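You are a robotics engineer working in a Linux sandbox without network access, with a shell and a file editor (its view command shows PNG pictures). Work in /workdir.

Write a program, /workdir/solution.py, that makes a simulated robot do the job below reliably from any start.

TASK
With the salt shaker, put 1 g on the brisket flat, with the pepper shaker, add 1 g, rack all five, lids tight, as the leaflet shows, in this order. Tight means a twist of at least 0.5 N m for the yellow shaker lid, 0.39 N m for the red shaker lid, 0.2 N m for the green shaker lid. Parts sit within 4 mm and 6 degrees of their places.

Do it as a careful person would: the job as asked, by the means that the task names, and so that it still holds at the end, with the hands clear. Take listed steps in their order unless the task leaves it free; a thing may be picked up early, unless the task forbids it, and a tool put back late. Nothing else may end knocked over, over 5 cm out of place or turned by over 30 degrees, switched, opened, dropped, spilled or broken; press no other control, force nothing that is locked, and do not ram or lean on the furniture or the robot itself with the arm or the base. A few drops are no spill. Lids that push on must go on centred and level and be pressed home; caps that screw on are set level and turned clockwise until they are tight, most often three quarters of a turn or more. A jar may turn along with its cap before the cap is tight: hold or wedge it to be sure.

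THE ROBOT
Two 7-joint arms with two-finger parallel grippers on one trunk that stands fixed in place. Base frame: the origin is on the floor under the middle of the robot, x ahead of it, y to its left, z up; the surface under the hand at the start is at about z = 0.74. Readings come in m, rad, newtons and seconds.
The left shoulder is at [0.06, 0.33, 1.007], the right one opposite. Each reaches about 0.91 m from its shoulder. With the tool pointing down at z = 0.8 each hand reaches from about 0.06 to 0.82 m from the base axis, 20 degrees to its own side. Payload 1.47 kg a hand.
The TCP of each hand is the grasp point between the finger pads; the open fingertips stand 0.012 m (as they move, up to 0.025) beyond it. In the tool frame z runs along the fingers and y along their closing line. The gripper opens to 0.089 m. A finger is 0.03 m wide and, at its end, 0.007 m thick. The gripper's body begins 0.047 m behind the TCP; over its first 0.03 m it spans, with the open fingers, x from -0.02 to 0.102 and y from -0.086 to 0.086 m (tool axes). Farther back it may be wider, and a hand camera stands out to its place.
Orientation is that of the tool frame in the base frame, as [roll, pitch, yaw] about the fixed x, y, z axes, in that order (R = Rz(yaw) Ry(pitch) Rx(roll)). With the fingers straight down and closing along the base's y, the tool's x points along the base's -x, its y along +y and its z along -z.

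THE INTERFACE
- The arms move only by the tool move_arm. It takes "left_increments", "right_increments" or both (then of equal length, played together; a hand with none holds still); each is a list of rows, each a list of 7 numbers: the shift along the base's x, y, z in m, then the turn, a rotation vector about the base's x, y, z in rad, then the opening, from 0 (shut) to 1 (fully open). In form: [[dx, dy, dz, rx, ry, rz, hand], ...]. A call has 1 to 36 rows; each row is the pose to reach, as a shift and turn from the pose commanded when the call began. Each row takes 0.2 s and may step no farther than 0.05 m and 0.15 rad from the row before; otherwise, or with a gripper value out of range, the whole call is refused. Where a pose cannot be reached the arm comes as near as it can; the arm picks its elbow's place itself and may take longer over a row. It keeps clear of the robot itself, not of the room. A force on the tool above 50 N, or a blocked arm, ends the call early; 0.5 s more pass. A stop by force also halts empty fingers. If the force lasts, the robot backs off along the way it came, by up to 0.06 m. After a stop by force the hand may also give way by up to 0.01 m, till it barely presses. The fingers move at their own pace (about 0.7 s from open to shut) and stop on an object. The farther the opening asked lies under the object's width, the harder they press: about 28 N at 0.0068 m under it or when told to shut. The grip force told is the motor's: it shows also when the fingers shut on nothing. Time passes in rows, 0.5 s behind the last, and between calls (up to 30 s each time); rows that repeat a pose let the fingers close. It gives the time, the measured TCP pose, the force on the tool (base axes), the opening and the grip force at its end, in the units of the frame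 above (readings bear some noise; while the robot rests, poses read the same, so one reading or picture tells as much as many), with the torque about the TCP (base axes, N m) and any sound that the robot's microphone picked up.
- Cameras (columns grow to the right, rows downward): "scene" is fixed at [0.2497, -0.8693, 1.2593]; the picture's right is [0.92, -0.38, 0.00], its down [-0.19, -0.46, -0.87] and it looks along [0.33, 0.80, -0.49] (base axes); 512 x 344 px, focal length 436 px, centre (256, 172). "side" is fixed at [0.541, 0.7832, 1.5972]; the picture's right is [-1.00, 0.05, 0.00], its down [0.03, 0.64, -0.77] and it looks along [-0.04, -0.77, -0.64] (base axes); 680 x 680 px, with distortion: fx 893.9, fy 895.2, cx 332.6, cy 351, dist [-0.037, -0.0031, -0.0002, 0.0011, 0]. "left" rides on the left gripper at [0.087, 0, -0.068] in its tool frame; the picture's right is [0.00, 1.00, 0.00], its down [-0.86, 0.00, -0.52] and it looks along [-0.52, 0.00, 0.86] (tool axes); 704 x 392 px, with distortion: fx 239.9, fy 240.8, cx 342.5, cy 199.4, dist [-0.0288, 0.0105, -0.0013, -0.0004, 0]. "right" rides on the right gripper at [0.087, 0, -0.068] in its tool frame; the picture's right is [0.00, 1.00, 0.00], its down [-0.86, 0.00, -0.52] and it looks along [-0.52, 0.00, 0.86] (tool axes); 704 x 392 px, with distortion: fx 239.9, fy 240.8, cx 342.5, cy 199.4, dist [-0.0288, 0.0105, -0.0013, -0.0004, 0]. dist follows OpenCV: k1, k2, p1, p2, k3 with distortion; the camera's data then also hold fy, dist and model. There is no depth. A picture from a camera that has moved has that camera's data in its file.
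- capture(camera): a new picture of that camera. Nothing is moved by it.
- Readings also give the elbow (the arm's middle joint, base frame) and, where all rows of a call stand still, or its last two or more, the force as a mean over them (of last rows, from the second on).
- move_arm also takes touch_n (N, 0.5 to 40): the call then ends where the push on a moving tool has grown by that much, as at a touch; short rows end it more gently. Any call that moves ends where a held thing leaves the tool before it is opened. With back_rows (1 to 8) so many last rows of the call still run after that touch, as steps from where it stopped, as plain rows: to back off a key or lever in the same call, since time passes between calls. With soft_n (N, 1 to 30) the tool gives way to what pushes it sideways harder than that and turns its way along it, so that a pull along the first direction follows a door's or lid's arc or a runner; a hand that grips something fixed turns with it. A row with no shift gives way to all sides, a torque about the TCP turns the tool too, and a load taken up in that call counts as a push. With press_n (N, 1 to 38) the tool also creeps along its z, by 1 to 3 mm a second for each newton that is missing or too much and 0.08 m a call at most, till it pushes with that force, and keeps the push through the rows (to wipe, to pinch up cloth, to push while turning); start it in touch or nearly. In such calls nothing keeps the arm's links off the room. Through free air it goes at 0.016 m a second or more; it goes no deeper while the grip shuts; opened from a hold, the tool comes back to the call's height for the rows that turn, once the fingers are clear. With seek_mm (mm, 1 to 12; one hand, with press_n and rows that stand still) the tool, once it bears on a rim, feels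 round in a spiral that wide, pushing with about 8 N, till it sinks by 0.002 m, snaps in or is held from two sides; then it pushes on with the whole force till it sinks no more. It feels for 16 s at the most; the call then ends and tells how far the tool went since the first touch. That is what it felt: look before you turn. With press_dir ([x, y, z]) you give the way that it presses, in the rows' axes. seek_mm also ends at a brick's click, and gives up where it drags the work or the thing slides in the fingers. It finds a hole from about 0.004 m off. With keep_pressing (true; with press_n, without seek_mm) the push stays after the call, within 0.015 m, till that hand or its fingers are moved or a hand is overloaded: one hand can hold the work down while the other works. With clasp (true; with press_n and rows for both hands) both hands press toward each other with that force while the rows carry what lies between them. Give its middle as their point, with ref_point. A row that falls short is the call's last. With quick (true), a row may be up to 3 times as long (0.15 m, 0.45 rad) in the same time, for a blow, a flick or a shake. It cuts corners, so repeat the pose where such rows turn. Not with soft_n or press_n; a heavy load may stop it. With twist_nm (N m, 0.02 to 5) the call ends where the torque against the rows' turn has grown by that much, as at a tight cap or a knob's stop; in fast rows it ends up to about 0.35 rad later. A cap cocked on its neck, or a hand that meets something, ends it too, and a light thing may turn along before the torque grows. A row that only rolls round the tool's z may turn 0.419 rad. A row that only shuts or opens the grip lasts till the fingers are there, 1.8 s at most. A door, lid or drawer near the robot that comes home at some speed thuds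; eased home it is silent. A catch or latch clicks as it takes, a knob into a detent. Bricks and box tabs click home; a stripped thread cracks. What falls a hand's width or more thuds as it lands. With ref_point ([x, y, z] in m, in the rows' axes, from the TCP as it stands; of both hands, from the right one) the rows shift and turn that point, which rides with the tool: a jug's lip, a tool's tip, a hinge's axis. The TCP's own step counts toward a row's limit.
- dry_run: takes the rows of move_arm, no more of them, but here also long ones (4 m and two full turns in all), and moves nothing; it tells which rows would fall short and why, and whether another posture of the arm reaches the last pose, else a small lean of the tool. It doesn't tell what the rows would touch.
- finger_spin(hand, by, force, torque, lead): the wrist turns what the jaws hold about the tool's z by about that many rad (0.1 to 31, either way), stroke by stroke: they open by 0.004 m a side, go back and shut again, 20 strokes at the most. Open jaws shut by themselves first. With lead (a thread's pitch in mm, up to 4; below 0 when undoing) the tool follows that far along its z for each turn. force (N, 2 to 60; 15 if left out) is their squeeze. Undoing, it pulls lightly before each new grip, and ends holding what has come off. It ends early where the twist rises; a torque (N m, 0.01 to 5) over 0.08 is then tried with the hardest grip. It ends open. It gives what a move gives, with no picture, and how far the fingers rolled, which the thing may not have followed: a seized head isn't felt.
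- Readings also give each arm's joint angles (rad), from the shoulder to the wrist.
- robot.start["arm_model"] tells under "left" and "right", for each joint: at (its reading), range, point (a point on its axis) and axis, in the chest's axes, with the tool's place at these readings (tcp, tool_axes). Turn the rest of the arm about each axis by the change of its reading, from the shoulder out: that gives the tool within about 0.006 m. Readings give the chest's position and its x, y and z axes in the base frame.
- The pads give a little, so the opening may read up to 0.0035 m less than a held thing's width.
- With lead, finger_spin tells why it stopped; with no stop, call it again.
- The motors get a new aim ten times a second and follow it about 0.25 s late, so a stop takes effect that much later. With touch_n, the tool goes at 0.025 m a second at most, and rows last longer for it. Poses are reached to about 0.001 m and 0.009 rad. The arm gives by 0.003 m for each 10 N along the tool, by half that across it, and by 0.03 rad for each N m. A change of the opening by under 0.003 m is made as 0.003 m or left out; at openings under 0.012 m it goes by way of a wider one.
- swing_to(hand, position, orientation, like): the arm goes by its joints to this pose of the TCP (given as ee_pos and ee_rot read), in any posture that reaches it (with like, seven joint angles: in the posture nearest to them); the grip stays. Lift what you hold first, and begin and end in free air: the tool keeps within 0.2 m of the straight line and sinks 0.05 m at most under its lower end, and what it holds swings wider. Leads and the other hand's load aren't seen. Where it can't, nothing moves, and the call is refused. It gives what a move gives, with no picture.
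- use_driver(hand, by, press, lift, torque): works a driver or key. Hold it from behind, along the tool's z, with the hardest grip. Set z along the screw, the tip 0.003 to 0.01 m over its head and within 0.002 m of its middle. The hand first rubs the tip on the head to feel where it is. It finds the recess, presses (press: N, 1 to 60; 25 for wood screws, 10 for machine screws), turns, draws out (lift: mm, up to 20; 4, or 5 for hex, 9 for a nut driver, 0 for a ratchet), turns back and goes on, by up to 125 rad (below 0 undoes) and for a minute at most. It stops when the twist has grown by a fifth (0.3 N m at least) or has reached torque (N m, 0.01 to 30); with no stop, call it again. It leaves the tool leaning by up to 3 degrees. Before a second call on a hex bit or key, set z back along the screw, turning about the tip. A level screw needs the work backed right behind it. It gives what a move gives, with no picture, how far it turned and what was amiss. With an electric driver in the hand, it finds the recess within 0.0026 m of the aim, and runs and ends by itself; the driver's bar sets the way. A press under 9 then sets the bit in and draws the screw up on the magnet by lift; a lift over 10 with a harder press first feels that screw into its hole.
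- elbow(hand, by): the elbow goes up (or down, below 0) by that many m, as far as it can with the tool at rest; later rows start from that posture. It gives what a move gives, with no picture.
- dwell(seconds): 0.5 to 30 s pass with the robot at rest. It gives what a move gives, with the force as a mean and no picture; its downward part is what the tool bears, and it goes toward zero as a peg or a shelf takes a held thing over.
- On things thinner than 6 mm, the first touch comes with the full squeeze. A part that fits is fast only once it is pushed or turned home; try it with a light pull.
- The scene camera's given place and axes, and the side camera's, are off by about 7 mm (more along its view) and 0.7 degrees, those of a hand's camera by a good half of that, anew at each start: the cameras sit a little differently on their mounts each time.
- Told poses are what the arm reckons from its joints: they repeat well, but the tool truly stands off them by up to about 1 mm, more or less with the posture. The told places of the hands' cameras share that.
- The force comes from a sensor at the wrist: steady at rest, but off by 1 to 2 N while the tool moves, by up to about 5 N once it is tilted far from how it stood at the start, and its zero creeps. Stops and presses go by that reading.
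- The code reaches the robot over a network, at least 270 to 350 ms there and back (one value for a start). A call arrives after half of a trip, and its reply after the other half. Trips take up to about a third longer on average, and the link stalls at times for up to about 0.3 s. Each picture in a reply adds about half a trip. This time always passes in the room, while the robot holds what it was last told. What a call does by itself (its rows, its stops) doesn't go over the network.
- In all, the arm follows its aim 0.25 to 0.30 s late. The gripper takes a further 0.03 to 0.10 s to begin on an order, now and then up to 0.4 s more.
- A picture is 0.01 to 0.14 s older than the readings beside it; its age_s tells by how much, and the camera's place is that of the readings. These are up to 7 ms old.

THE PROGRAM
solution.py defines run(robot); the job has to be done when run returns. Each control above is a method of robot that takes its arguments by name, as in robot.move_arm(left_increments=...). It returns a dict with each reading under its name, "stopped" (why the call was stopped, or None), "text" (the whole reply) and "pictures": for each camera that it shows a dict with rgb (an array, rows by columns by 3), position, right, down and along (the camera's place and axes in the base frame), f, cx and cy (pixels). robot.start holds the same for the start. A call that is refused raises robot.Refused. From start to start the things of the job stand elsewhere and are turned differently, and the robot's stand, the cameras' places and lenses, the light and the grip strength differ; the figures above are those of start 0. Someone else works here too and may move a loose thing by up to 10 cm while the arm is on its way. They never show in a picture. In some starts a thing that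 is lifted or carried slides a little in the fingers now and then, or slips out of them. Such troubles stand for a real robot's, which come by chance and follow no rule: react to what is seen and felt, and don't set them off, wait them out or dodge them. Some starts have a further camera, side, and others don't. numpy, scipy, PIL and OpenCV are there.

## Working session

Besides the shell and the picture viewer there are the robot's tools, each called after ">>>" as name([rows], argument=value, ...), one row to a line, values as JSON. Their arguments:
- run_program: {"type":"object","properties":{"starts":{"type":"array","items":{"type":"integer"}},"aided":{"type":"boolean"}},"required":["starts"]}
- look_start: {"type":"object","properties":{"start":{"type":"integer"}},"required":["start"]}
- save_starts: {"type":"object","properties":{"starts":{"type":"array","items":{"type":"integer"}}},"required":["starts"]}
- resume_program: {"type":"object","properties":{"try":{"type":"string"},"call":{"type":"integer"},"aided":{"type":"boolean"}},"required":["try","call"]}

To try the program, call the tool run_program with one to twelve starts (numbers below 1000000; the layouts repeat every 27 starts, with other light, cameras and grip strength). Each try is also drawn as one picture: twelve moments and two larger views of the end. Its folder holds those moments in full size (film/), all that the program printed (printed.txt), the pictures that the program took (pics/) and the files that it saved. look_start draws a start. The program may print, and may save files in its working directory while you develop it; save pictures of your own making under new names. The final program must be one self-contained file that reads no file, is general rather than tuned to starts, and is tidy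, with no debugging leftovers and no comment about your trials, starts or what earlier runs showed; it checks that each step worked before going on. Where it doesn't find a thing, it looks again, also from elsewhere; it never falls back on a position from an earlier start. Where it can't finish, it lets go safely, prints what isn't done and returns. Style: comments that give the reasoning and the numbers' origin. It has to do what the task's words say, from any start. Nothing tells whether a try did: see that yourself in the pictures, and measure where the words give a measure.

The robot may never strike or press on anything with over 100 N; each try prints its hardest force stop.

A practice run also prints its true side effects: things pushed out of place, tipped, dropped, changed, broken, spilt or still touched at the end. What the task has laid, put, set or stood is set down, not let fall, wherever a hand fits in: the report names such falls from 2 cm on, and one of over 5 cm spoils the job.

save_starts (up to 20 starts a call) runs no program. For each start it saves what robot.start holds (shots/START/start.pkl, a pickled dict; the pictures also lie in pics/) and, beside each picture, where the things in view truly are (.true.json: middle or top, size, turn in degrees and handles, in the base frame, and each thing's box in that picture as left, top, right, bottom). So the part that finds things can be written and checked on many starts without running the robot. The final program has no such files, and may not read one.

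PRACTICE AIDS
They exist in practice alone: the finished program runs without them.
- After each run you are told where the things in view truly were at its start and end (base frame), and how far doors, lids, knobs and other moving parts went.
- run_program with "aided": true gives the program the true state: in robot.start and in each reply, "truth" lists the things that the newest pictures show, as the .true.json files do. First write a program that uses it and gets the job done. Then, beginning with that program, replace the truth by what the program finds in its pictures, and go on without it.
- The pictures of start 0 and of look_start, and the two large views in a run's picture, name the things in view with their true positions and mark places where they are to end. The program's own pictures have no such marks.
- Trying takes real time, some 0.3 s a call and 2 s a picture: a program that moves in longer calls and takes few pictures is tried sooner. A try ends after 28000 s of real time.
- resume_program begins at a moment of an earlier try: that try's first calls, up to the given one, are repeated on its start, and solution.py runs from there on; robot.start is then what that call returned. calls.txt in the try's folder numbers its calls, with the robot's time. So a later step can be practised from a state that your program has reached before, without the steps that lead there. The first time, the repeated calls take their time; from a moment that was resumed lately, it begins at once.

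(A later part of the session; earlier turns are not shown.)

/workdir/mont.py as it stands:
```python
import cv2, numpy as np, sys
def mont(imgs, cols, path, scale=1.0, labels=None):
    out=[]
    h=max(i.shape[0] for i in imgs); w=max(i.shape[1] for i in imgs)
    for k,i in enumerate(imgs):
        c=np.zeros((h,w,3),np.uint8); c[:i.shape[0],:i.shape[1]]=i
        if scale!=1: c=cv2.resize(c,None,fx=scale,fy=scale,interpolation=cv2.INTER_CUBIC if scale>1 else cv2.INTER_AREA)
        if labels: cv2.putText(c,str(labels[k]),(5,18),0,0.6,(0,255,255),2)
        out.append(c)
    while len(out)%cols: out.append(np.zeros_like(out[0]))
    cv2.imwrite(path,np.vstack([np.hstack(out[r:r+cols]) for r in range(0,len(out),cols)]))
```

```bash
cd /workdir; cat src/p0_head.py; cat src/p1_vision.py
```

```text
"""Season the brisket with salt and pepper, then rack and cap the five shakers.

The leaflet's order is kept: three jars into the rings of their colours, their
lids screwed on, two tins into their rings, their lids pressed on.  Everything
is found with the hand cameras.  Lengths are in m, in the base frame.
"""
from dataclasses import dataclass

import cv2
import numpy as np
from scipy import ndimage
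from scipy.optimize import least_squares, linear_sum_assignment
from scipy.spatial.transform import Rotation

HANDS = ("left", "right")
UP = np.array([0.0, 0.0, 1.0])
BENCH = 0.74

# Parts go by their colour.  Sizes are measured on the parts themselves.
JARS = ("green", "red", "yellow")
TINS = ("black", "white")
COLOURS = JARS + TINS
SPICE = {"green": "thyme", "red": "paprika", "yellow": "garlic", "black": "pepper", "white": "salt"}
LID_HEIGHT = 0.017
CADDY_FLOOR = BENCH + 0.012
RING_TOP = BENCH + 0.034
RING_WALL = 0.004
CADDY_HALF = np.array([0.112, 0.075])
RINGS = {"yellow": (-0.074, 0.0355), "red": (0.0, 0.0355), "green": (0.074, 0.0355),
         "white": (-0.041, -0.0355), "black": (0.041, -0.0355)}
RING_BORE = {c: 0.024 if c in JARS else 0.027 for c in COLOURS}


@dataclass(eq=False)
class Part:
    """A shaker or a lid: an upright cylinder, located by the middle of its top face."""
    kind: str
    colour: str
    top: np.ndarray = None
    done: bool = False

    @property
    def name(self):
        return f"{self.colour} lid" if self.kind == "lid" else f"{SPICE[self.colour]} shaker"

    @property
    def height(self):
        return LID_HEIGHT if self.kind == "lid" else 0.100 if self.colour in JARS else 0.095

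    @property
    def radius(self):
        return (0.023 if self.colour in JARS else 0.026) + (0.001 if self.kind == "lid" else 0.0)

    @property
    def top_radius(self):
        return self.radius if self.kind == "lid" else 0.0205 if self.colour in JARS else 0.0245


class Trouble(Exception):
    """A step did not work; the message says what was seen or felt."""


def turn(rotvec):
    return Rotation.from_rotvec(rotvec).as_matrix()


def rotvec_of(matrix):
    return Rotation.from_matrix(matrix).as_rotvec()


def unit(v):
    return v / np.maximum(np.linalg.norm(v, axis=-1, keepdims=True), 1e-12)


def heading(azimuth):
    return np.array([np.cos(azimuth), np.sin(azimuth), 0.0])


def wrap(angle):
    return (angle + np.pi) % (2 * np.pi) - np.pi


def spokes(count, axis=UP):
    """Unit vectors evenly spread round an axis."""
    first = unit(np.cross([0.0, 1.0, 0.0] if abs(axis[1]) < 0.9 else UP, axis))
    angles = np.arange(count)[:, None] * 2 * np.pi / count
    return np.cos(angles) * first + np.sin(angles) * np.cross(axis, first)


def ring_centre(caddy, colour):
    """Middle of a ring's mouth for a caddy at (x, y, yaw)."""
    along, across = RINGS[colour]
    return (np.array([caddy[0], caddy[1], RING_TOP]) + along * heading(caddy[2])
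            + across * heading(caddy[2] + np.pi / 2))


# ---------------------------------------------------------------- the hand's shape

FULL_OPEN = 0.0888
CAMERA_IN_TOOL = np.array([0.087, 0.0, -0.068])
CAMERA_AXES = np.array([[0.0, -0.8555, -0.5178], [1.0, 0.0, 0.0], [0.0, -0.5178, 0.8555]])


def fingertip(width):
    """How far the tips stand beyond the TCP: they swing on 55 mm links (12 mm open, 25 mm shut)."""
    return np.sqrt(0.055 ** 2 - (width / 2 - 0.009) ** 2) - 0.030


def finger_boxes(width):
    """Boxes (low corner, high corner; tool frame) round the finger on the +y side."""
    tip, face = fingertip(width), width / 2
    return [((-0.015, face, tip - 0.020), (0.015, face + 0.008, tip)),
            ((-0.015, face, tip - 0.036), (0.015, face + 0.013, tip - 0.020)),
            ((-0.016, face, tip - 0.048), (0.016, face + 0.024, tip - 0.036)),
            ((-0.016, face, tip - 0.060), (0.016, face + 0.034, tip - 0.048)),
            ((-0.016, 0.030, -0.100), (0.016, face + 0.042, tip - 0.060))]


def box_points(low, high, step):
    """Points on the faces of a box."""
    axes = [np.linspace(a, b, int(np.ceil((b - a) / step)) + 1) for a, b in zip(low, high)]
    grid = np.stack(np.meshgrid(*axes, indexing="ij"), -1).reshape(-1, 3)
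    return grid[(np.isclose(grid, low) | np.isclose(grid, high)).any(1)]


# ---------------------------------------------------------------- pictures

# Each picture is balanced so that the bench takes this colour; that removes the
# camera's cast and exposure.
WOOD = np.array([175.0, 130.0, 82.0])
# Channel mixes that are high on a part and low on wood and on the caddy.  They are
# linear, so blur does not shift their edges.
MIX = {"red": (1.0, -1.0, 0.0), "green": (-1.0, 1.0, 0.0), "yellow": (0.0, 1.0, -1.0),
       "white": (-0.5, 0.0, 1.0), "black": (-0.7, 0.0, 0.0)}


def shade_of(rgb):
    """Name of each balanced colour: one of COLOURS, or '' for wood and the like."""
    r, g, b = np.moveaxis(np.asarray(rgb, float) + 1.0, -1, 0)
    grey = (b > 0.68 * r) & (b < 1.6 * r) & (g < 1.25 * r)
    return np.select([(g > 1.2 * r) & (g > 1.2 * b), (g < 0.5 * r) & (r > 45),
                      (b < 0.42 * g) & (g > 0.68 * r) & (r > 55), grey & (r < 95), grey],
                     ["green", "red", "yellow", "black", "white"], "")


class View:
    """One picture of a hand camera, with the geometry to go between pixels and space."""

    def __init__(self, picture, hand, opening, gains=None):
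        self.hand = hand
        self.told_place = np.array(picture["position"], float)
        self.told_axes = Rotation.from_matrix(
            np.column_stack([picture[k] for k in ("right", "down", "along")])).as_matrix()
        self.tool_axes = self.told_axes @ CAMERA_AXES.T
        self.tcp = self.told_place - self.tool_axes @ CAMERA_IN_TOOL
        self.focal = np.array([picture["f"], picture.get("fy", picture["f"])])
        self.middle = np.array([picture["cx"], picture["cy"]])
        self.dist = np.array(picture.get("dist", np.zeros(5)), float)
        self.mount(np.zeros(6))
        raw = picture["rgb"].astype(np.float32)
        self.open = self._unhidden(raw.shape[:2], opening)
        self.gains = self._wood_gains(raw, gains)
        self.rgb = raw * self.gains.astype(np.float32)
        self.mixes = {c: self.rgb @ np.float32(m) for c, m in MIX.items()}

    def mount(self, error):
        """Allow for the camera's seat on its mount: a shift and a turn in its own axes."""
        self.place = self.told_place + self.told_axes @ error[:3]
        self.axes = self.told_axes @ turn(error[3:])

    def _unhidden(self, shape, opening):
        """Pixels off the picture's border and off the fingers, with room for the mount's error."""
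        mask = np.zeros(shape, np.uint8)
        mask[3:-3, 3:-3] = 1
        for low, high in finger_boxes(opening)[:4]:
            for side in (1, -1):
                corners = box_points(low, high, 1.0) * (1, side, 1)
                hull = cv2.convexHull(self.pixels(self.tcp + corners @ self.tool_axes.T).astype(np.int32))
                cv2.fillConvexPoly(mask, hull, 0)
                cv2.polylines(mask, [hull], True, 0, 16)
        return mask > 0

    def _wood_gains(self, raw, earlier):
        sample = raw[::4, ::4][self.open[::4, ::4]] + 1.0
        r, g, b = sample.T
        woody = (r > 70) & (r < 250) & (g > 0.58 * r) & (g < 0.92 * r) & (b > 0.42 * g) & (b < 0.80 * g)
        if woody.mean() < 0.12 and earlier is not None:
            return earlier
        return WOOD / np.median(sample[woody] if woody.any() else sample, axis=0)

    def pixels(self, points):
        local = (points - self.place) @ self.axes
        depth = np.maximum(local[..., 2], 1e-3)
        x, y = local[..., 0] / depth, local[..., 1] / depth
        k1, k2, p1, p2, k3 = self.dist
        r2 = np.minimum(x * x + y * y, 4.0)
        radial = 1 + r2 * (k1 + r2 * (k2 + r2 * k3))
        bent = np.stack([x * radial + 2 * p1 * x * y + p2 * (r2 + 2 * x * x),
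                         y * radial + p1 * (r2 + 2 * y * y) + 2 * p2 * x * y], -1)
        return np.clip(bent * self.focal + self.middle, -9999, 9999)

    def on_plane(self, pixel, z):
        """Where the ray of a pixel meets the level plane at height z."""
        matrix = np.array([[self.focal[0], 0, self.middle[0]], [0, self.focal[1], self.middle[1]], [0, 0, 1]])
        x, y = cv2.undistortPoints(np.array([[pixel]], float), matrix, self.dist)[0, 0]
        ray = self.axes @ (x, y, 1.0)
        return self.place + ray * (z - self.place[2]) / ray[2]

    def sample(self, image, pixels):
        """Values of an image at a row or grid of pixels; 0 outside the picture."""
        grid = np.float32(pixels if pixels.ndim == 3 else pixels[None])
        values = cv2.remap(image, grid[..., 0], grid[..., 1], cv2.INTER_LINEAR)
        return values if pixels.ndim == 3 else values[0]

    def shows(self, pixels):
        return self.sample(self.open.view(np.uint8), pixels) > 0

    def colours(self, points):
        """Balanced colours at those of the points that are in view."""
        pixels = self.pixels(points)
        return self.sample(self.rgb, pixels)[self.shows(pixels)]

    def edges(self, points, outward, colour, reach):
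        """Look across an outline, `reach` pixels to both sides, for where the colour ends.

        Gives the edge pixels, the normals there, and which points were in view and had an edge.
        """
        start = self.pixels(points)
        along = self.pixels(points + 1e-3 * np.cross(outward[1], outward[0])) - start
        normal = unit(along[:, ::-1] * (1, -1))
        normal *= np.sign(np.sum(normal * (self.pixels(points + 1e-3 * outward[0]) - start), 1))[:, None]
        steps = np.arange(-reach - 2.0, reach + 2.01, 0.25)
        profile = self.sample(self.mixes[colour], start[:, None] + steps[:, None] * normal[:, None])
        fall = -4 * ndimage.gaussian_filter1d(profile, 3.0, axis=1, order=1, mode="nearest")[:, 7:-7]
        steps = steps[7:-7]
        best = np.clip(np.argmax(fall * np.exp(-0.25 * (steps / reach) ** 2), 1), 1, len(steps) - 2)
        rows = np.arange(len(best))
        before, peak, after = (fall[rows, best + k] for k in (-1, 0, 1))
        bend = np.minimum(before - 2 * peak + after, -1e-6)
        offset = steps[best] + 0.25 * np.clip(0.5 * (before - after) / bend, -2, 2)
        visible = self.shows(start)
        # 3.5 grey levels a pixel is above the wood's grain and the camera's noise.
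        found = visible & (peak > 3.5) & (np.abs(offset) < reach)
        return start + offset[:, None] * normal, normal, visible, found


def fit_outline(view, outline, guess, scale, reaches=(5.0, 3.0, 2.0)):
    """Move an outline onto the edges in a picture.

    `outline(values)` gives a list of (points, (outward, axis), colour); `scale` is the
    likely error of each value.  Gives the values, the share of the visible outline that
    lies on an edge, and the share that is visible.
    """
    guess = np.array(guess, float)
    scale = np.broadcast_to(scale, guess.shape)
    values = guess.copy()
    for reach in reaches:
        pieces = outline(values, values)
        edge, normal, visible, found = (np.concatenate(a) for a in
                                        zip(*[view.edges(*piece, reach) for piece in pieces]))
        if found.sum() < 8:
            return guess, 0.0, visible.mean()
        shape = values.copy()

        def misfit(v):
            points = np.concatenate([piece[0] for piece in outline(v, shape)])
            return np.sum((view.pixels(points) - edge) * normal, 1)[found]

        error = misfit(values)
        slope = np.column_stack([(misfit(values + 0.01 * s) - error) / 0.01 for s in np.diag(scale)])
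        drift, step = (values - guess) / scale, np.zeros(len(values))
        for tolerance in (reach / 2, reach / 3, reach / 4, reach / 5):
            weight = 1 / (1 + ((error + slope @ step) / tolerance) ** 2) ** 2
            step = -np.linalg.solve(slope.T @ (slope * weight[:, None]) + np.eye(len(step)),
                                    slope.T @ (error * weight) + drift)
        values = values + step * scale
    return values, np.sum(np.abs(misfit(values)) < 0.9) / max(visible.sum(), 1), visible.mean()


def part_outline(view, part, top, axis, seen_as):
    """Outline of a lid or of a shaker's sieve.  `seen_as` settles which side faces the camera."""
    outward = spokes(48, axis)
    points = top + part.top_radius * outward
    if part.kind == "shaker":
        return [(points, (outward, axis), "white")]
    # A lid's wall has the colour of its top, so on the near side its foot is the edge that shows.
    near = outward @ (view.place - seen_as) > part.radius
    return [(points - near[:, None] * LID_HEIGHT * axis, (outward, axis), part.colour)]


def fit_upright(view, part, top, reaches=(5.0, 3.0, 2.0)):
    """Refine the top of an upright part whose height is known."""
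    def outline(xy, shape):
        return part_outline(view, part, np.append(xy, top[2]), UP, np.append(shape, top[2]))

    xy, match, visible = fit_outline(view, outline, top[:2], 0.01, reaches)
    return np.append(xy, top[2]), match, visible


def fit_caddy(view, caddy, colours, reaches=(4.0, 2.5, 1.5)):
    """Refine the caddy's (x, y, yaw) on the rims of these rings."""
    outward = spokes(36)

    def outline(values, shape):
        pieces = []
        for colour in colours:
            # Only where no wall shows is a rim's edge clean: outside on the far half, inside on the near.
            far = (outward @ (view.place - ring_centre(shape, colour)) < RING_BORE[colour])[:, None]
            points = ring_centre(values, colour) + (RING_BORE[colour] + far * RING_WALL) * outward
            pieces.append((points, (np.where(far, outward, -outward), UP), colour))
        return pieces

    return fit_outline(view, outline, caddy, (0.01, 0.01, 0.1), reaches)


class Grid:
    """A level raster over the bench."""

    def __init__(self, low, high, step):
        self.low, self.step = np.array(low, float), step
        axes = [np.arange(a, b, step) for a, b in zip(low, high)]
        self.xy = np.stack(np.meshgrid(*axes, indexing="ij"), -1)

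    def at(self, z):
        return np.dstack([self.xy, np.full(self.xy.shape[:2], z)])

    def cells(self, points):
        index = np.rint((points[..., :2] - self.low) / self.step).astype(int)
        index = np.clip(index, 0, np.array(self.xy.shape[:2]) - 1)
        return index[..., 0], index[..., 1]


def round_spots(image, grid, radius, count):
    """Places in a top view where a patch of high values ends in a circle of this radius."""
    smooth = cv2.GaussianBlur(image, (0, 0), 0.8)
    gx, gy = np.gradient(smooth)
    size = np.hypot(gx, gy) + 4.0
    half = int(radius / grid.step) + 3
    dx, dy = np.mgrid[-half:half + 1, -half:half + 1].astype(np.float32)
    distance = np.hypot(dx, dy) + 1e-6
    band = np.exp(-0.5 * (distance - radius / grid.step) ** 2)
    band /= band.sum() * distance
    score = -cv2.filter2D(gx / size, -1, band * dx) - cv2.filter2D(gy / size, -1, band * dy)
    peaks = np.argwhere((score == cv2.dilate(score, np.ones((9, 9), np.uint8))) & (score > 0.2))
    peaks = peaks[np.argsort(-score[tuple(peaks.T)])[:count]]
    return grid.xy[tuple(peaks.T)]


def disc_points(top, radius, axis=UP):
    return top + np.concatenate([spokes(int(6 + 40 * k), axis) * radius * k for k in np.linspace(0.1, 0.85, 7)])


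def face_matches(view, part, top, axis=UP):
    """Is there the plain coloured face of this lid, or a pale sieve with its holes?"""
    colours = view.colours(disc_points(top, part.top_radius, axis))
    if len(colours) < 60:
        return False
    bright = colours.sum(1)
    dark, light = np.percentile(bright, (8, 80))
    if part.kind == "lid":
        return np.mean(shade_of(colours) == part.colour) > 0.85 and light - dark < 0.15 * light + 25
    plate = np.median(colours[bright >= np.median(bright)], axis=0)
    return shade_of(plate) == "white" and light - dark > 0.12 * light


def sightings(view, grid):
    """All lids and sieves that a picture shows, as (part with its top, weight).

    A sieve's colour only tells jar from tin here; the label is read later.
    """
    found = []
    for z, parts in ((BENCH + LID_HEIGHT, [Part("lid", c) for c in COLOURS]),
                     (BENCH + 0.100, [Part("shaker", JARS[0])]), (BENCH + 0.095, [Part("shaker", TINS[0])])):
        pixels = view.pixels(grid.at(z))
        for part in parts:
            lid = part.kind == "lid"
            image = view.sample(view.mixes[part.colour if lid else "white"], pixels)
            for xy in round_spots(image, grid, part.top_radius, 8):
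                if not face_matches(view, part, np.append(xy, z)):
                    continue
                top, match, visible = fit_upright(view, part, np.append(xy, z))
                if match > 0.6 and visible > 0.75 and face_matches(view, part, top):
                    found.append((Part(part.kind, part.colour, top), match * visible))
    return found


def caddy_sighting(view, grid, colours):
    """The caddy's (x, y, yaw) and the fit's weight, from any two of these rings; None if unseen."""
    pixels = view.pixels(grid.at(RING_TOP))
    spots = {c: round_spots(view.sample(view.mixes[c], pixels), grid, RING_BORE[c] + RING_WALL, 4) for c in colours}
    guesses = []
    for i, first in enumerate(colours):
        for second in colours[:i]:
            model = np.subtract(RINGS[second], RINGS[first])
            for a in spots[first]:
                for b in spots[second]:
                    if abs(np.linalg.norm(b - a) - np.linalg.norm(model)) > 0.007:
                        continue
                    yaw = np.arctan2(*(b - a)[::-1]) - np.arctan2(*model[::-1])
                    guess = np.append(a - ring_centre((0, 0, yaw), first)[:2], yaw)
                    if all(np.abs(wrap(guess - g) * (1, 1, 0.1)).max() > 0.008 for g in guesses):
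                        guesses.append(guess)
    fits = [fit_caddy(view, guess, colours) for guess in guesses]
    fits = [(caddy, match * visible) for caddy, match, visible in fits if match > 0.6 and visible > 0.6]
    return max(fits, key=lambda fit: fit[1], default=None)


def label_votes(view, top, others):
    """How much of each colour a shaker's label shows to this camera, by COLOURS."""
    towards = unit((view.place - top) * (1, 1, 0))
    facing = [d for d in spokes(36) if d @ towards > 0.6]
    # All labels cover the band from 40 to 60 mm over the foot.
    points = np.array([(*(top[:2] + 0.024 * d[:2]), z) for d in facing for z in BENCH + np.linspace(0.04, 0.06, 5)])
    slant = np.linalg.norm((view.place - top)[:2]) / (view.place[2] - top[2])
    if slant < 0.3:
        return np.zeros(len(COLOURS))
    shades = shade_of(view.colours(points[~hidden_by(view, points, others)]))
    return np.array([np.sum(shades == c) for c in COLOURS]) / len(points)


def hidden_by(view, points, tops, radius=0.028):
    """Which points lie behind upright shakers with these tops."""
    hidden = np.zeros(len(points), bool)
    for top in tops:
        for z in np.linspace(top[2] - 0.09, top[2], 7):
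            share = (z - points[:, 2]) / (view.place[2] - points[:, 2])
            crossing = points + share[:, None] * (view.place - points)
            hidden |= (share > 0) & (np.linalg.norm(crossing[:, :2] - top[:2], axis=1) < radius)
    return hidden
```

```bash
cd /workdir; cat dev/base.py; cat dev/t_vis.py; cat lay.py; cat vv.py
```

```text
import numpy as np, pickle
from scipy.spatial.transform import Rotation as Ro
def rot(v): return Ro.from_rotvec(v).as_matrix()
def rotvec(R): return Ro.from_matrix(R).as_rotvec()
def rod(a,t):
    K=np.array([[0,-a[2],a[1]],[a[2],0,-a[0]],[-a[1],a[0],0]])
    return np.eye(3)+np.sin(t)*K+(1-np.cos(t))*K@K
LOG=[]
def log(*a):
    if not LOG: LOG.append(open('log.txt','w'))
    print(*a,file=LOG[0],flush=True)
class Kin:
    def __init__(s,start,h):
        m=start['arm_model'][h]; c=np.array(start['chest position'])
        s.q0=np.array(m['at']); s.lim=np.array(m['range']); s.P=np.array(m['point'])+c
        s.A=np.array(m['axis']); s.A/=np.linalg.norm(s.A,axis=1)[:,None]
        s.tcp=np.array(m['tcp'])+c; s.R0=Ro.from_matrix(np.array(m['tool_axes']).T).as_matrix()
    def fk(s,q):
        R=np.eye(3); t=np.zeros(3); P=[];A=[]
        for i in range(7):
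            P.append(R@s.P[i]+t); A.append(R@s.A[i])
            Ri=rod(s.A[i],q[i]-s.q0[i]); t=t+R@(s.P[i]-Ri@s.P[i]); R=R@Ri
        return R@s.tcp+t,R@s.R0,np.array(P),np.array(A)
    def ik(s,p,R,q,it=60,margin=0.03):
        q=np.array(q,float)
        for _ in range(it):
            pc,Rc,P,A=s.fk(q); e=np.r_[p-pc,0.3*rotvec(R@Rc.T)]
            n=np.linalg.norm(e)
            if n<2e-4: return q,n
            J=np.vstack([np.cross(A,pc-P).T,0.3*A.T])
            e=e*min(1,0.08/n)
            dq=J.T@np.linalg.solve(J@J.T+1e-4*np.eye(6),e)
            q=np.clip(q+dq,s.lim[:,0]+margin,s.lim[:,1]-margin)
        return q,n
def down(yaw):
    "tool down, camera side (tool x) at azimuth yaw"
    x=np.array([np.cos(yaw),np.sin(yaw),0]); z=np.array([0,0,-1.]); return np.c_[x,np.cross(z,x),z]
def side(az,tilt,camup=True):
    z=np.array([np.cos(az)*np.cos(tilt),np.sin(az)*np.cos(tilt),-np.sin(tilt)])
    x=np.array([np.cos(az)*np.sin(tilt),np.sin(az)*np.sin(tilt),np.cos(tilt)])*(1 if camup else -1)
    return np.c_[x,np.cross(z,x),z]
class Bot:
    def __init__(s,robot):
        s.r=robot; s.last=robot.start; s.cmd={}; s.g={}
        s.kin={h:Kin(robot.start,h) for h in ('left','right')} if 'arm_model' in robot.start else None
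        for h in ('left','right'):
            s.sync(h); w=s.last[h+'_gripper_width']; s.g[h]=0 if s.last[h+'_grip_force']>3 else min(1,w/0.0888)
    def pose(s,h): return np.array(s.last[h+'_ee_pos']),Ro.from_euler('xyz',s.last[h+'_ee_rot']).as_matrix()
    def q(s,h): return np.array(s.last[h+'_joint angles'])
    def sync(s,h): s.cmd[h]=s.pose(h)
    def show(s,h,tag=''):
        r=s.last
        extra=[l for l in r['text'].split('\n') if not l.startswith(('left_','right_','chest','time','truth')) and 'joints allow' not in l]
        log(tag,h[0],'t',r['time'],'p',r[h+'_ee_pos'],'F',r.get(h+'_mean force',r[h+'_ft_force']),'M',r[h+'_moment'],'w',r[h+'_gripper_width'],r[h+'_grip_force'],('q',np.round(s.q(h),2).tolist()) if tag=='swing' else '',(r['stopped'] or '')[:90],[e[:200] for e in extra if not e.startswith('stopped')] or '')
    def rows(s,h,rows,tag='',**kw):
        p0,R0=s.cmd[h]
        inc=[[float(v) for v in (*(p-p0),*rotvec(R@R0.T),g)] for p,R,g in rows]
        s.last=s.r.move_arm(**{h+'_increments':inc},**kw)
        s.g[h]=rows[-1][2]
        if s.last['stopped'] or 'out of reach' in s.last['text'] or any(k in kw for k in('press_n','soft_n')): s.sync(h)
        else: s.cmd[h]=(np.array(rows[-1][0],float),rows[-1][1])
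        s.show(h,tag); return s.last
    def go(s,h,p=None,R=None,g=None,step=0.04,rstep=0.14,hold=0,tag='',**kw):
        p0,R0=s.cmd[h]; p=p0 if p is None else np.array(p,float); R=R0 if R is None else R; g=s.g[h] if g is None else g
        d=p-p0; rv=rotvec(R@R0.T); n=int(max(np.linalg.norm(d)/step,np.linalg.norm(rv)/rstep))+1
        rows=[(p0+d*(i+1)/n,rot(rv*(i+1)/n)@R0,g) for i in range(n)]; rows+=rows[-1:]*hold
        for k in range(0,len(rows),36):
            r=s.rows(h,rows[k:k+36],tag,**kw)
            if r['stopped']: break
        return r
    def by(s,h,d,**kw): return s.go(h,s.cmd[h][0]+np.array(d),**kw)
    def roll(s,h,a,rstep=0.3,dz=0,tag='',**kw):
        n=int(abs(a)/rstep)+1; p,R=s.cmd[h]
        k=int(abs(a)/3.0)+1
        for j in range(k):
            m=int(np.ceil(n/k)); p,R=s.cmd[h]
            r=s.rows(h,[(p+R[:,2]*dz/k*(i+1)/m,R@rot([0,0,a/k*(i+1)/m]),s.g[h]) for i in range(m)],tag,**kw)
            if r['stopped']: break
        return r
    def grip(s,h,w): return s.go(h,g=min(1,w/0.0888),tag='grip')
    def swing(s,h,p,R,like=None):
        kw={} if like is None else {'like':[float(v) for v in like]}
        s.last=s.r.swing_to(hand=h,position=[float(v) for v in p],orientation=[float(v) for v in Ro.from_matrix(R).as_euler('xyz')],**kw)
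        s.cmd[h]=(np.array(p,float),R); s.show(h,'swing')
    def dwell(s,h,t): s.last=s.r.dwell(seconds=t); s.show(h,'dwell')
    def cap(s,c): 
        r=s.r.capture(camera=c); return r
def things(r):
    t=r['truth']
    return {x['name']:x for x in (t['things'] if isinstance(t,dict) else t)}
def weigh(b,h,p,n=4,t=12):
    "p: TCP with the tin standing"
    out=[]
    for k in range(n):
        b.go(h,p+[0,0,0.002],step=0.02,hold=4)
        b.dwell(h,1); b.dwell(h,t); f1=b.last[h+'_mean force']
        b.grip(h,0.06); b.dwell(h,0.5); b.dwell(h,t); f0=b.last[h+'_mean force']
        print('weight',np.round(np.array(f0)-f1,2),f0,f1,flush=True)
        b.go(h,p); b.grip(h,0)
SH={'left':np.array([0.06,0.33]),'right':np.array([0.06,-0.33])}
def leaned(az,lean,roll=0):
    "tool pointing down and leaned outward along az; roll 0: camera on the outer/upper side"
    return side(az,np.pi/2-lean)@rot([0,0,roll])
def nat(b,h,p,R):
    d=p[:2]-SH[h]; s=1 if h=='right' else -1
    best=None
    for q7 in (0,-2,2):
        q,e=b.kin[h].ik(p,R,[s*np.arctan2(d[1],d[0]),0.2,0,1.6,0,1.0,q7],150)
        c=e*1000+abs(q[2])+abs(q[4])
        if best is None or c<best[0]: best=(c,q,e)
    return best[1],best[2]
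def sw(b,h,p,R):
    p=np.array(p,float); q,e=nat(b,h,p,R); b.swing(h,p,R,q)

RING={'yellow':(-0.074,0.0355),'red':(0,0.0355),'green':(0.074,0.0355),'white':(-0.041,-0.0355),'black':(0.041,-0.0355)}
JAR={'yellow':'garlic shaker','red':'paprika shaker','green':'thyme shaker','white':'salt shaker','black':'pepper shaker'}
def ring(T,c):
    t=T['spice caddy']; a=np.radians(t['yaw']); u,v=RING[c]
    return np.array(t['centre'][:2])+[u*np.cos(a)-v*np.sin(a),u*np.sin(a)+v*np.cos(a)]
def tell(b,*names):
    T=things(b.last)
    log('   T',[(n[:6],T[n]['centre'],T[n]['yaw'],T[n]['tilt'],T[n]['foot_top_z']) for n in names if n in T])
import sys,json,glob,time,os
sys.path.insert(0,'/workdir'); os.chdir('/workdir')
exec(open('src/p0_head.py').read()+open('src/p1_vision.py').read())
from lay import truth
from mont import mont
def load(f,opening=FULL_OPEN):
    d=json.load(open(f[:-4]+'.json')); d['rgb']=cv2.imread(f)[...,::-1].copy()
    v=View(d,'left' if 'left' in f else 'right',opening); v.name=f; return v
def true_parts(s):
    T=truth(s%27); out={}
    for c in COLOURS:
        out['lid',c]=np.array(T[c+' shaker lid']['centre'][:2]); out['shaker',c]=np.array(T[SPICE[c]+' shaker']['centre'][:2])
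    t=T['spice caddy']; out['caddy']=np.array([*t['centre'][:2],np.radians(t['yaw'])]); out['meat']=np.array(T['brisket flat']['centre'][:2])
    return out
if __name__=='__main__':
    grid=Grid((0.25,-0.65),(1.0,0.55),0.002)
    for s in (0,2,5,14):
        TP=true_parts(s)
        for f in sorted(glob.glob(f'runs/010_start{s}/pics/*t.png')):
            v=load(f); t0=time.time(); S=sightings(v,grid); cs=caddy_sighting(v,grid,JARS+('white',)); dt=time.time()-t0
            out=[]
            for p,w in S:
                keys=[k for k in TP if k[0]==p.kind and (k[1]==p.colour if p.kind=='lid' else True)]
                k=min(keys,key=lambda k:np.linalg.norm(TP[k]-p.top[:2])); e=np.linalg.norm(TP[k]-p.top[:2])*1000
                tag=(p.colour[0]+'L') if p.kind=='lid' else k[1][0]+('j' if p.colour in JARS else 't')
                out.append(f'{tag}:{e:.0f}/{w:.2f}')
            print(s,f[-13:-4],f'{dt:.1f}s',' '.join(out),'| C',None if cs is None else (np.round(wrap(cs[0]-TP['caddy'])*(1000,1000,57.3)).tolist(),round(float(cs[1]),2)))
import json,pickle,numpy as np,cv2
from mont import *
def truth(s):
    T={}
    for c in ['scene','right','left','side']:
        try: d=json.load(open(f'shots/{s}/pics/000_{c}.true.json'))
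        except: continue
        for t in d['things']: T.setdefault(t['name'],t)
    return T
if __name__=='__main__':
  ims=[]
  col={'salt shaker':(200,200,200),'pepper shaker':(60,60,60),'garlic shaker':(0,200,230),'paprika shaker':(0,0,220),'thyme shaker':(0,150,0),'white shaker lid':(200,200,200),'black shaker lid':(60,60,60),'yellow shaker lid':(0,200,230),'red shaker lid':(0,0,220),'green shaker lid':(0,150,0)}
  for s in range(27):
    T=truth(s); d=pickle.load(open(f'shots/{s}/start.pkl','rb'))
    im=np.full((240,380,3),255,np.uint8)
    P=lambda x,y:(int((0.3-y)*380),int((0.9-x)*380))
    for n,t in T.items():
        c=t['centre']
        if n in col: cv2.circle(im,P(*c[:2]),int(t['size'][0]*190),col[n],-1 if 'lid' not in n else 2)
        elif n=='spice caddy':
            a=np.radians(t['yaw']); u=np.array([np.cos(a),np.sin(a)]); v=np.array([-u[1],u[0]])
            cv2.polylines(im,[np.array([P(*(np.array(c[:2])+i*u*.112+j*v*.075)) for i,j in [(1,1),(1,-1),(-1,-1),(-1,1)]])],True,(0,60,120),1)
        elif n=='brisket flat': cv2.polylines(im,[np.array([P(*q[:2]) for q in t['corners']])],True,(0,0,160),1)
    cv2.rectangle(im,(0,0),(379,239),(0,0,0),1); cv2.putText(im,str(s),(5,230),0,.6,(0,0,0),2)
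    ims.append(im)
    print(s,list(d['pictures']),'L',d['left_ee_pos'],'R',d['right_ee_pos'],'chest',d['chest position'],'caddy',T['spice caddy']['centre'],T['spice caddy']['yaw'],T['spice caddy']['size'],'z',T['salt shaker']['foot_top_z'],T['salt shaker']['size'],T['garlic shaker']['size'],'br',T['brisket flat']['centre'], 'f', round(d['pictures']['right']['f']))
  mont(ims,4,'v/lay.png')
  print(set(n for s in range(27) for n in truth(s)))
  for n in col:
    a=np.array([truth(s)[n]['centre'] for s in range(27)]); print(n,a.min(0),a.max(0))
import sys,glob
from mont import *
# usage: vv.py run scale cols names...
run=glob.glob(f'/workdir/runs/{sys.argv[1]}*')[0]; sc=float(sys.argv[2]); cols=int(sys.argv[3])
fs=[f for n in sys.argv[4:] for f in sorted(glob.glob(f'{run}/pics/{n}*.png'))]
mont([cv2.imread(f) for f in fs],cols,'/workdir/v/a.png',scale=sc,labels=[f.split('/')[-1][:-4] for f in fs])
```

```bash
cd /workdir; ls runs/00[5-9]_start0 runs/013_start14; for r in 007 008 009; do echo == $r; grep -h -E "dwell|weight" runs/${r}_start0/printed.txt | cut -c1-200 | head -24; done; cat dev/e1.py dev/e2.py dev/e3.py dev/e4.py
```

```text
runs/005_start0:
calls.txt
film
film.png
pics
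printed.txt
solution.py

runs/006_start0:
calls.txt
film
film.png
printed.txt
solution.py

runs/007_start0:
calls.txt
film
film.png
pics
printed.txt
solution.py

runs/008_start0:
calls.txt
film
film.png
pics
printed.txt
solution.py

runs/009_start0:
calls.txt
film
film.png
printed.txt
solution.py

runs/013_start14:
calls.txt
film
film.png
log.txt
pics
printed.txt
solution.py
== 007
dwell r t 20.6 p [0.6002, -0.0594, 0.9648] F [-0.12, 0.35, -1.49] M [-0.04, 0.04, -0.06] w 0.0499 27.5 q [2.57, -1.53, -1.58, 2.33, 0.2, -1.31, -1.57]  
dwell r t 41.4 p [0.6003, -0.0594, 0.9648] F [-0.14, 0.4, -1.52] M [-0.04, 0.03, -0.07] w 0.0499 27.9 q [2.57, -1.53, -1.58, 2.33, 0.2, -1.31, -1.57]  
dwell r t 48.3 p [0.6009, -0.0596, 0.9647] F [-0.23, 0.33, -1.6] M [-0.04, 0.06, -0.05] w 0.0499 27.8 q [2.58, -1.69, -1.49, 2.32, 0.19, -1.34, 1.38]  
dwell r t 69.1 p [0.6009, -0.0596, 0.9647] F [-0.26, 0.37, -1.62] M [-0.04, 0.03, -0.07] w 0.0499 28.0 q [2.58, -1.69, -1.49, 2.32, 0.19, -1.34, 1.38]  
dwell r t 79.1 p [0.5996, -0.0592, 0.9649] F [-0.01, 0.49, -1.45] M [-0.05, 0.06, -0.06] w 0.0499 26.9 q [2.58, -1.68, -1.49, 2.32, 0.19, -1.34, 1.39]  
dwell r t 99.9 p [0.5996, -0.0592, 0.9649] F [0.03, 0.46, -1.44] M [-0.05, 0.07, -0.06] w 0.0499 28.1 q [2.58, -1.68, -1.49, 2.32, 0.19, -1.34, 1.39]  
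dwell r t 110.0 p [0.6, -0.0594, 0.9652] F [-0.01, 0.46, -1.58] M [-0.04, 0.05, -0.07] w 0.0499 27.7 q [2.58, -1.67, -1.5, 2.32, 0.19, -1.34, 1.4]  
dwell r t 130.8 p [0.6, -0.0594, 0.9652] F [-0.04, 0.45, -1.56] M [-0.05, 0.06, -0.06] w 0.0499 27.8 q [2.58, -1.67, -1.5, 2.32, 0.19, -1.34, 1.4]  
dwell r t 140.8 p [0.6005, -0.0593, 0.965] F [-0.17, 0.25, -1.55] M [-0.03, 0.03, -0.04] w 0.0499 28.0 q [2.58, -1.67, -1.5, 2.32, 0.19, -1.34, 1.4]  
dwell r t 161.7 p [0.6005, -0.0593, 0.9651] F [-0.19, 0.22, -1.6] M [-0.02, 0.02, -0.04] w 0.0499 28.0 q [2.58, -1.67, -1.5, 2.32, 0.19, -1.34, 1.4]  
dwell r t 171.7 p [0.5997, -0.0592, 0.9649] F [-0.18, 0.14, -1.64] M [-0.03, 0.02, -0.04] w 0.0499 28.0 q [2.58, -1.68, -1.49, 2.32, 0.19, -1.35, 1.39]  
dwell r t 192.5 p [0.5997, -0.0592, 0.9649] F [-0.12, 0.09, -1.63] M [-0.03, 0.03, -0.02] w 0.0499 27.7 q [2.58, -1.68, -1.49, 2.32, 0.19, -1.35, 1.39]  
dwell r t 202.6 p [0.6003, -0.0597, 0.9647] F [-0.02, 0.26, -1.62] M [-0.04, 0.04, -0.06] w 0.0499 28.1 q [2.58, -1.67, -1.5, 2.32, 0.19, -1.34, 1.4]  
dwell r t 223.4 p [0.6003, -0.0597, 0.9647] F [-0.03, 0.28, -1.64] M [-0.04, 0.03, -0.05] w 0.0499 28.2 q [2.58, -1.67, -1.5, 2.32, 0.19, -1.34, 1.4]  
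== 008
== 009
weight [-0.08 -0.04  1.71] [-0.03, 0.21, 0.19] [0.05, 0.25, -1.52]
weight [0.08 0.09 1.84] [0.05, 0.32, 0.15] [-0.03, 0.23, -1.69]
weight [ 0.04 -0.02  1.78] [0.24, 0.32, 0.21] [0.2, 0.34, -1.57]
weight [-0.05 -0.03  1.78] [0.12, 0.28, 0.1] [0.17, 0.31, -1.68]
def run(robot):
    b=Bot(robot); h='right'; T=things(robot.start)
    c=np.array(T['salt shaker']['centre']); br=np.array(T['brisket flat']['centre'])
    R=side(np.radians(50),np.radians(25)); p=np.array([c[0],c[1],0.79])
    pre=p-0.08*R[:,2]+[0,0,0.1]
    q,e=b.kin[h].ik(pre,R,[0.5,0.2,0,2.3,1.2,0.5,0],200); print(q,e)
    b.swing(h,pre,R,q)
    b.go(h,p-0.08*R[:,2]); b.cap('right')
    b.go(h,p,step=0.02); b.grip(h,0); b.cap('right'); b.cap('scene')
    b.by(h,[0,0,0.14]); b.dwell(h,2)
    R2=side(np.radians(0),np.radians(10))
    b.go(h,[br[0],br[1],0.92],R2); b.cap('side')
    b.roll(h,np.pi if b.q(h)[6]<0 else -np.pi)
    b.dwell(h,3); r=b.cap('right'); b.cap('scene');b.cap('side')
    print(r['truth'])
    p,R=b.cmd[h]
    rows=[]
    for i in range(4): rows+=[(p+[0,0,0.05],R,0)]*2+[(p,R,0)]*2
    b.rows(h,rows,quick=True)
    r=b.cap('right'); b.cap('scene');b.cap('side')
    print(r['truth'])
def run(robot):
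    b=Bot(robot); h='right'
    b.show=lambda *a:None
    R=side(np.radians(50),np.radians(25)); p=np.array([0.45,-0.261,0.79])
    if b.q(h)[6]>0:
        b.roll(h,-np.pi)
        b.swing(h,p+[0,0,0.17],R,[0.29,-0.4,-0.49,2.8,1.57,0.76,-2.38])
    weigh(b,h,p)
def run(robot):
    b=Bot(robot); r=np.radians
    V={'left':[([0.50,0.33,1.02],0,31,0),([0.66,0.25,1.0],-10,31,0),([0.55,0.05,1.0],-30,31,0),([0.62,0.12,0.98],-20,5,90),([0.62,0.15,0.98],-20,5,-90)],
       'right':[([0.56,-0.38,1.02],0,31,0),([0.64,-0.12,1.0],20,31,0),([0.48,-0.05,1.0],35,31,0),([0.58,-0.15,0.98],20,5,90),([0.58,-0.15,0.98],20,5,-90)]}
    sw(b,'right',[0.45,-0.42,1.05],leaned(0,r(20)))
    for h in ('left','right'):
        for p,az,l,ro in V[h]:
            sw(b,h,p,leaned(r(az),r(l),r(ro))); b.cap(h)
        if h=='left': sw(b,h,[0.42,0.45,1.05],leaned(r(15),r(10)))
def run(robot):
    b=Bot(robot); r=np.radians; h='left'
    def t():
        T=things(b.last); j=T['paprika shaker']; l=T['red shaker lid']; c=T['spice caddy']
        log('      jar',j['yaw'],j['tilt'],'rel',(j['yaw']-l['yaw'])%360,'lid',l['centre'],l['tilt'],'caddy',c['centre'],c['yaw'], 'rpy',b.last[h+'_ee_rot'])
    b.by(h,[0,0,0.004])
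    for k in range(3):
        b.last=robot.finger_spin(hand=h,by=3.0,lead=3); b.show(h,'spin'); t()
    b.sync(h); b.g[h]=b.last[h+'_gripper_width']/0.0888
    b.roll(h,-1.0-1.5+(-b.q(h)[6])*0,rstep=0.4) if False else None
    q7=b.q(h)[6]; log('q7',q7)
    b.roll(h,-(2.4-q7),rstep=0.4); log('q7',b.q(h)[6]); b.grip(h,0); t()
    for f in (6,15,25,35):
        b.go(h,hold=3,press_n=f); b.roll(h,0.45,rstep=0.1,press_n=f); t()
    b.roll(h,0.45,rstep=0.1,press_n=35); t()
    b.cap(h)
```

```bash
cd /workdir; cat runs/011_start14/calls.txt | cut -c1-220 | head -60; cat runs/013_start14/log.txt | cut -c1-260 | head -60
```

```text
1 3.2 s swing_to
2 6.8 s swing_to
3 7.2 s capture
4 9.4 s move_arm
5 11.5 s move_arm
6 11.8 s capture
7 13.8 s move_arm
8 16.2 s move_arm
9 17.9 s move_arm
10 18.2 s capture
11 21.1 s move_arm
12 23.4 s move_arm
13 25.7 s move_arm
14 27.9 s move_arm
15 30.0 s move_arm
16 32.3 s move_arm
17 34.5 s move_arm
18 36.6 s move_arm
19 38.1 s move_arm
20 41.8 s move_arm
21 42.1 s capture
22 44.0 s move_arm
23 45.3 s move_arm
24 46.4 s move_arm
25 48.4 s move_arm
26 48.7 s capture
27 50.8 s move_arm
28 53.3 s move_arm
29 54.9 s move_arm
30 55.3 s capture
31 58.4 s move_arm
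32 59.9 s move_arm
33 61.4 s move_arm
34 62.9 s move_arm
35 64.5 s move_arm
36 66.1 s move_arm
37 67.8 s move_arm
38 69.2 s move_arm
39 70.7 s move_arm
40 71.1 s capture
41 71.6 s capture
 l t 71.8 p [0.5746, -0.1353, 0.8645] F [-0.2, -0.5, 0.8] M [-0.1, -0.03, -0.01] w 0.0472 26.9   
spin l t 94.9 p [0.5729, -0.135, 0.8648] F [0.06, 0.25, -0.17] M [-0.05, -0.02, -0.01] w 0.0708 0.1   ['fingers rolled: 3.002', 'strokes: 3']
      jar 16.0 0 rel 93.0 lid [0.574, -0.137, 0.849] 0 caddy [0.605, -0.118, 0.757] 121.0 rpy [-3.133, -0.009, -2.763]
spin l t 118.5 p [0.5745, -0.1361, 0.8651] F [0.23, 0.22, -0.1] M [-0.02, 0.03, -0.01] w 0.0704 0.1   ['fingers rolled: 3.002', 'strokes: 3']
      jar -131.0 0 rel 117.0 lid [0.574, -0.138, 0.849] 0 caddy [0.605, -0.118, 0.757] 121.0 rpy [-3.14, 0.0, -2.628]
spin l t 134.9 p [0.5733, -0.1349, 0.8653] F [0.2, -0.08, -0.04] M [0.03, 0.01, -0.02] w 0.0708 0.1   ['fingers rolled: 3.002', 'strokes: 2']
      jar 89.0 0 rel 149.0 lid [0.574, -0.136, 0.849] 0 caddy [0.605, -0.118, 0.757] 121.0 rpy [-3.138, -0.002, 2.747]
q7 -2.62
 l t 137.3 p [0.5734, -0.1348, 0.8654] F [-0.4, 0.1, -0.1] M [-0.01, -0.03, -0.02] w 0.0708 0.1   
 l t 139.7 p [0.5736, -0.1351, 0.8645] F [-0.5, 0.6, -0.8] M [-0.08, -0.08, -0.01] w 0.0708 0.0   
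q7 2.131
grip l t 141.7 p [0.5735, -0.1354, 0.8655] F [0.11, 0.23, 0.14] M [-0.06, 0.01, -0.01] w 0.048 27.8   
      jar 89.0 0 rel 149.0 lid [0.573, -0.136, 0.849] 0 caddy [0.605, -0.118, 0.757] 121.0 rpy [3.14, 0.005, 1.481]
 l t 143.4 p [0.5739, -0.1356, 0.8654] F [-0.92, 1.37, 5.36] M [0.06, 0.2, -0.01] w 0.048 27.6   
 l t 145.3 p [0.5737, -0.1363, 0.8654] F [-1.0, 0.4, 6.1] M [-0.02, 0.18, 0.03] w 0.048 28.1   
      jar 86.0 0 rel 172.0 lid [0.573, -0.137, 0.848] 0 caddy [0.605, -0.118, 0.757] 121.0 rpy [3.14, 0.007, 1.037]
 l t 147.0 p [0.5738, -0.1364, 0.8654] F [-1.95, 1.36, 12.17] M [0.15, 0.38, 0.0] w 0.048 28.4   
 l t 148.8 p [0.5741, -0.1363, 0.8652] F [-1.8, 1.5, 14.8] M [0.27, 0.39, -0.01] w 0.048 27.5   
      jar 85.0 0 rel 197.0 lid [0.574, -0.137, 0.848] 0 caddy [0.605, -0.118, 0.757] 121.0 rpy [3.134, 0.007, 0.585]
 l t 150.5 p [0.5749, -0.1367, 0.865] F [-3.97, 3.15, 21.72] M [0.49, 0.48, -0.03] w 0.048 27.9   
 l t 152.4 p [0.5756, -0.137, 0.8644] F [-4.2, 3.9, 23.5] M [0.31, 0.24, 0.0] w 0.048 27.6   
      jar 85.0 0 rel 222.0 lid [0.575, -0.138, 0.848] 0 caddy [0.606, -0.118, 0.757] 121.0 rpy [3.129, -0.009, 0.138]
 l t 154.1 p [0.5769, -0.1379, 0.8642] F [-6.28, 5.93, 31.36] M [0.5, 0.22, -0.06] w 0.048 27.6   
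 l t 155.9 p [0.5776, -0.1387, 0.8637] F [-5.8, 5.8, 34.3] M [0.08, 0.11, 0.02] w 0.048 27.9   
      jar 83.0 2 rel 246.0 lid [0.578, -0.139, 0.848] 2 caddy [0.606, -0.118, 0.757] 121.0 rpy [3.13, -0.035, -0.311]
 l t 158.0 p [0.5774, -0.1395, 0.8631] F [-5.4, 4.7, 33.8] M [-0.05, 0.29, -0.01] w 0.0476 28.1   
      jar 82.0 2 rel 272.0 lid [0.578, -0.14, 0.848] 2 caddy [0.606, -0.118, 0.757] 121.0 rpy [-3.127, -0.038, -0.766]
```

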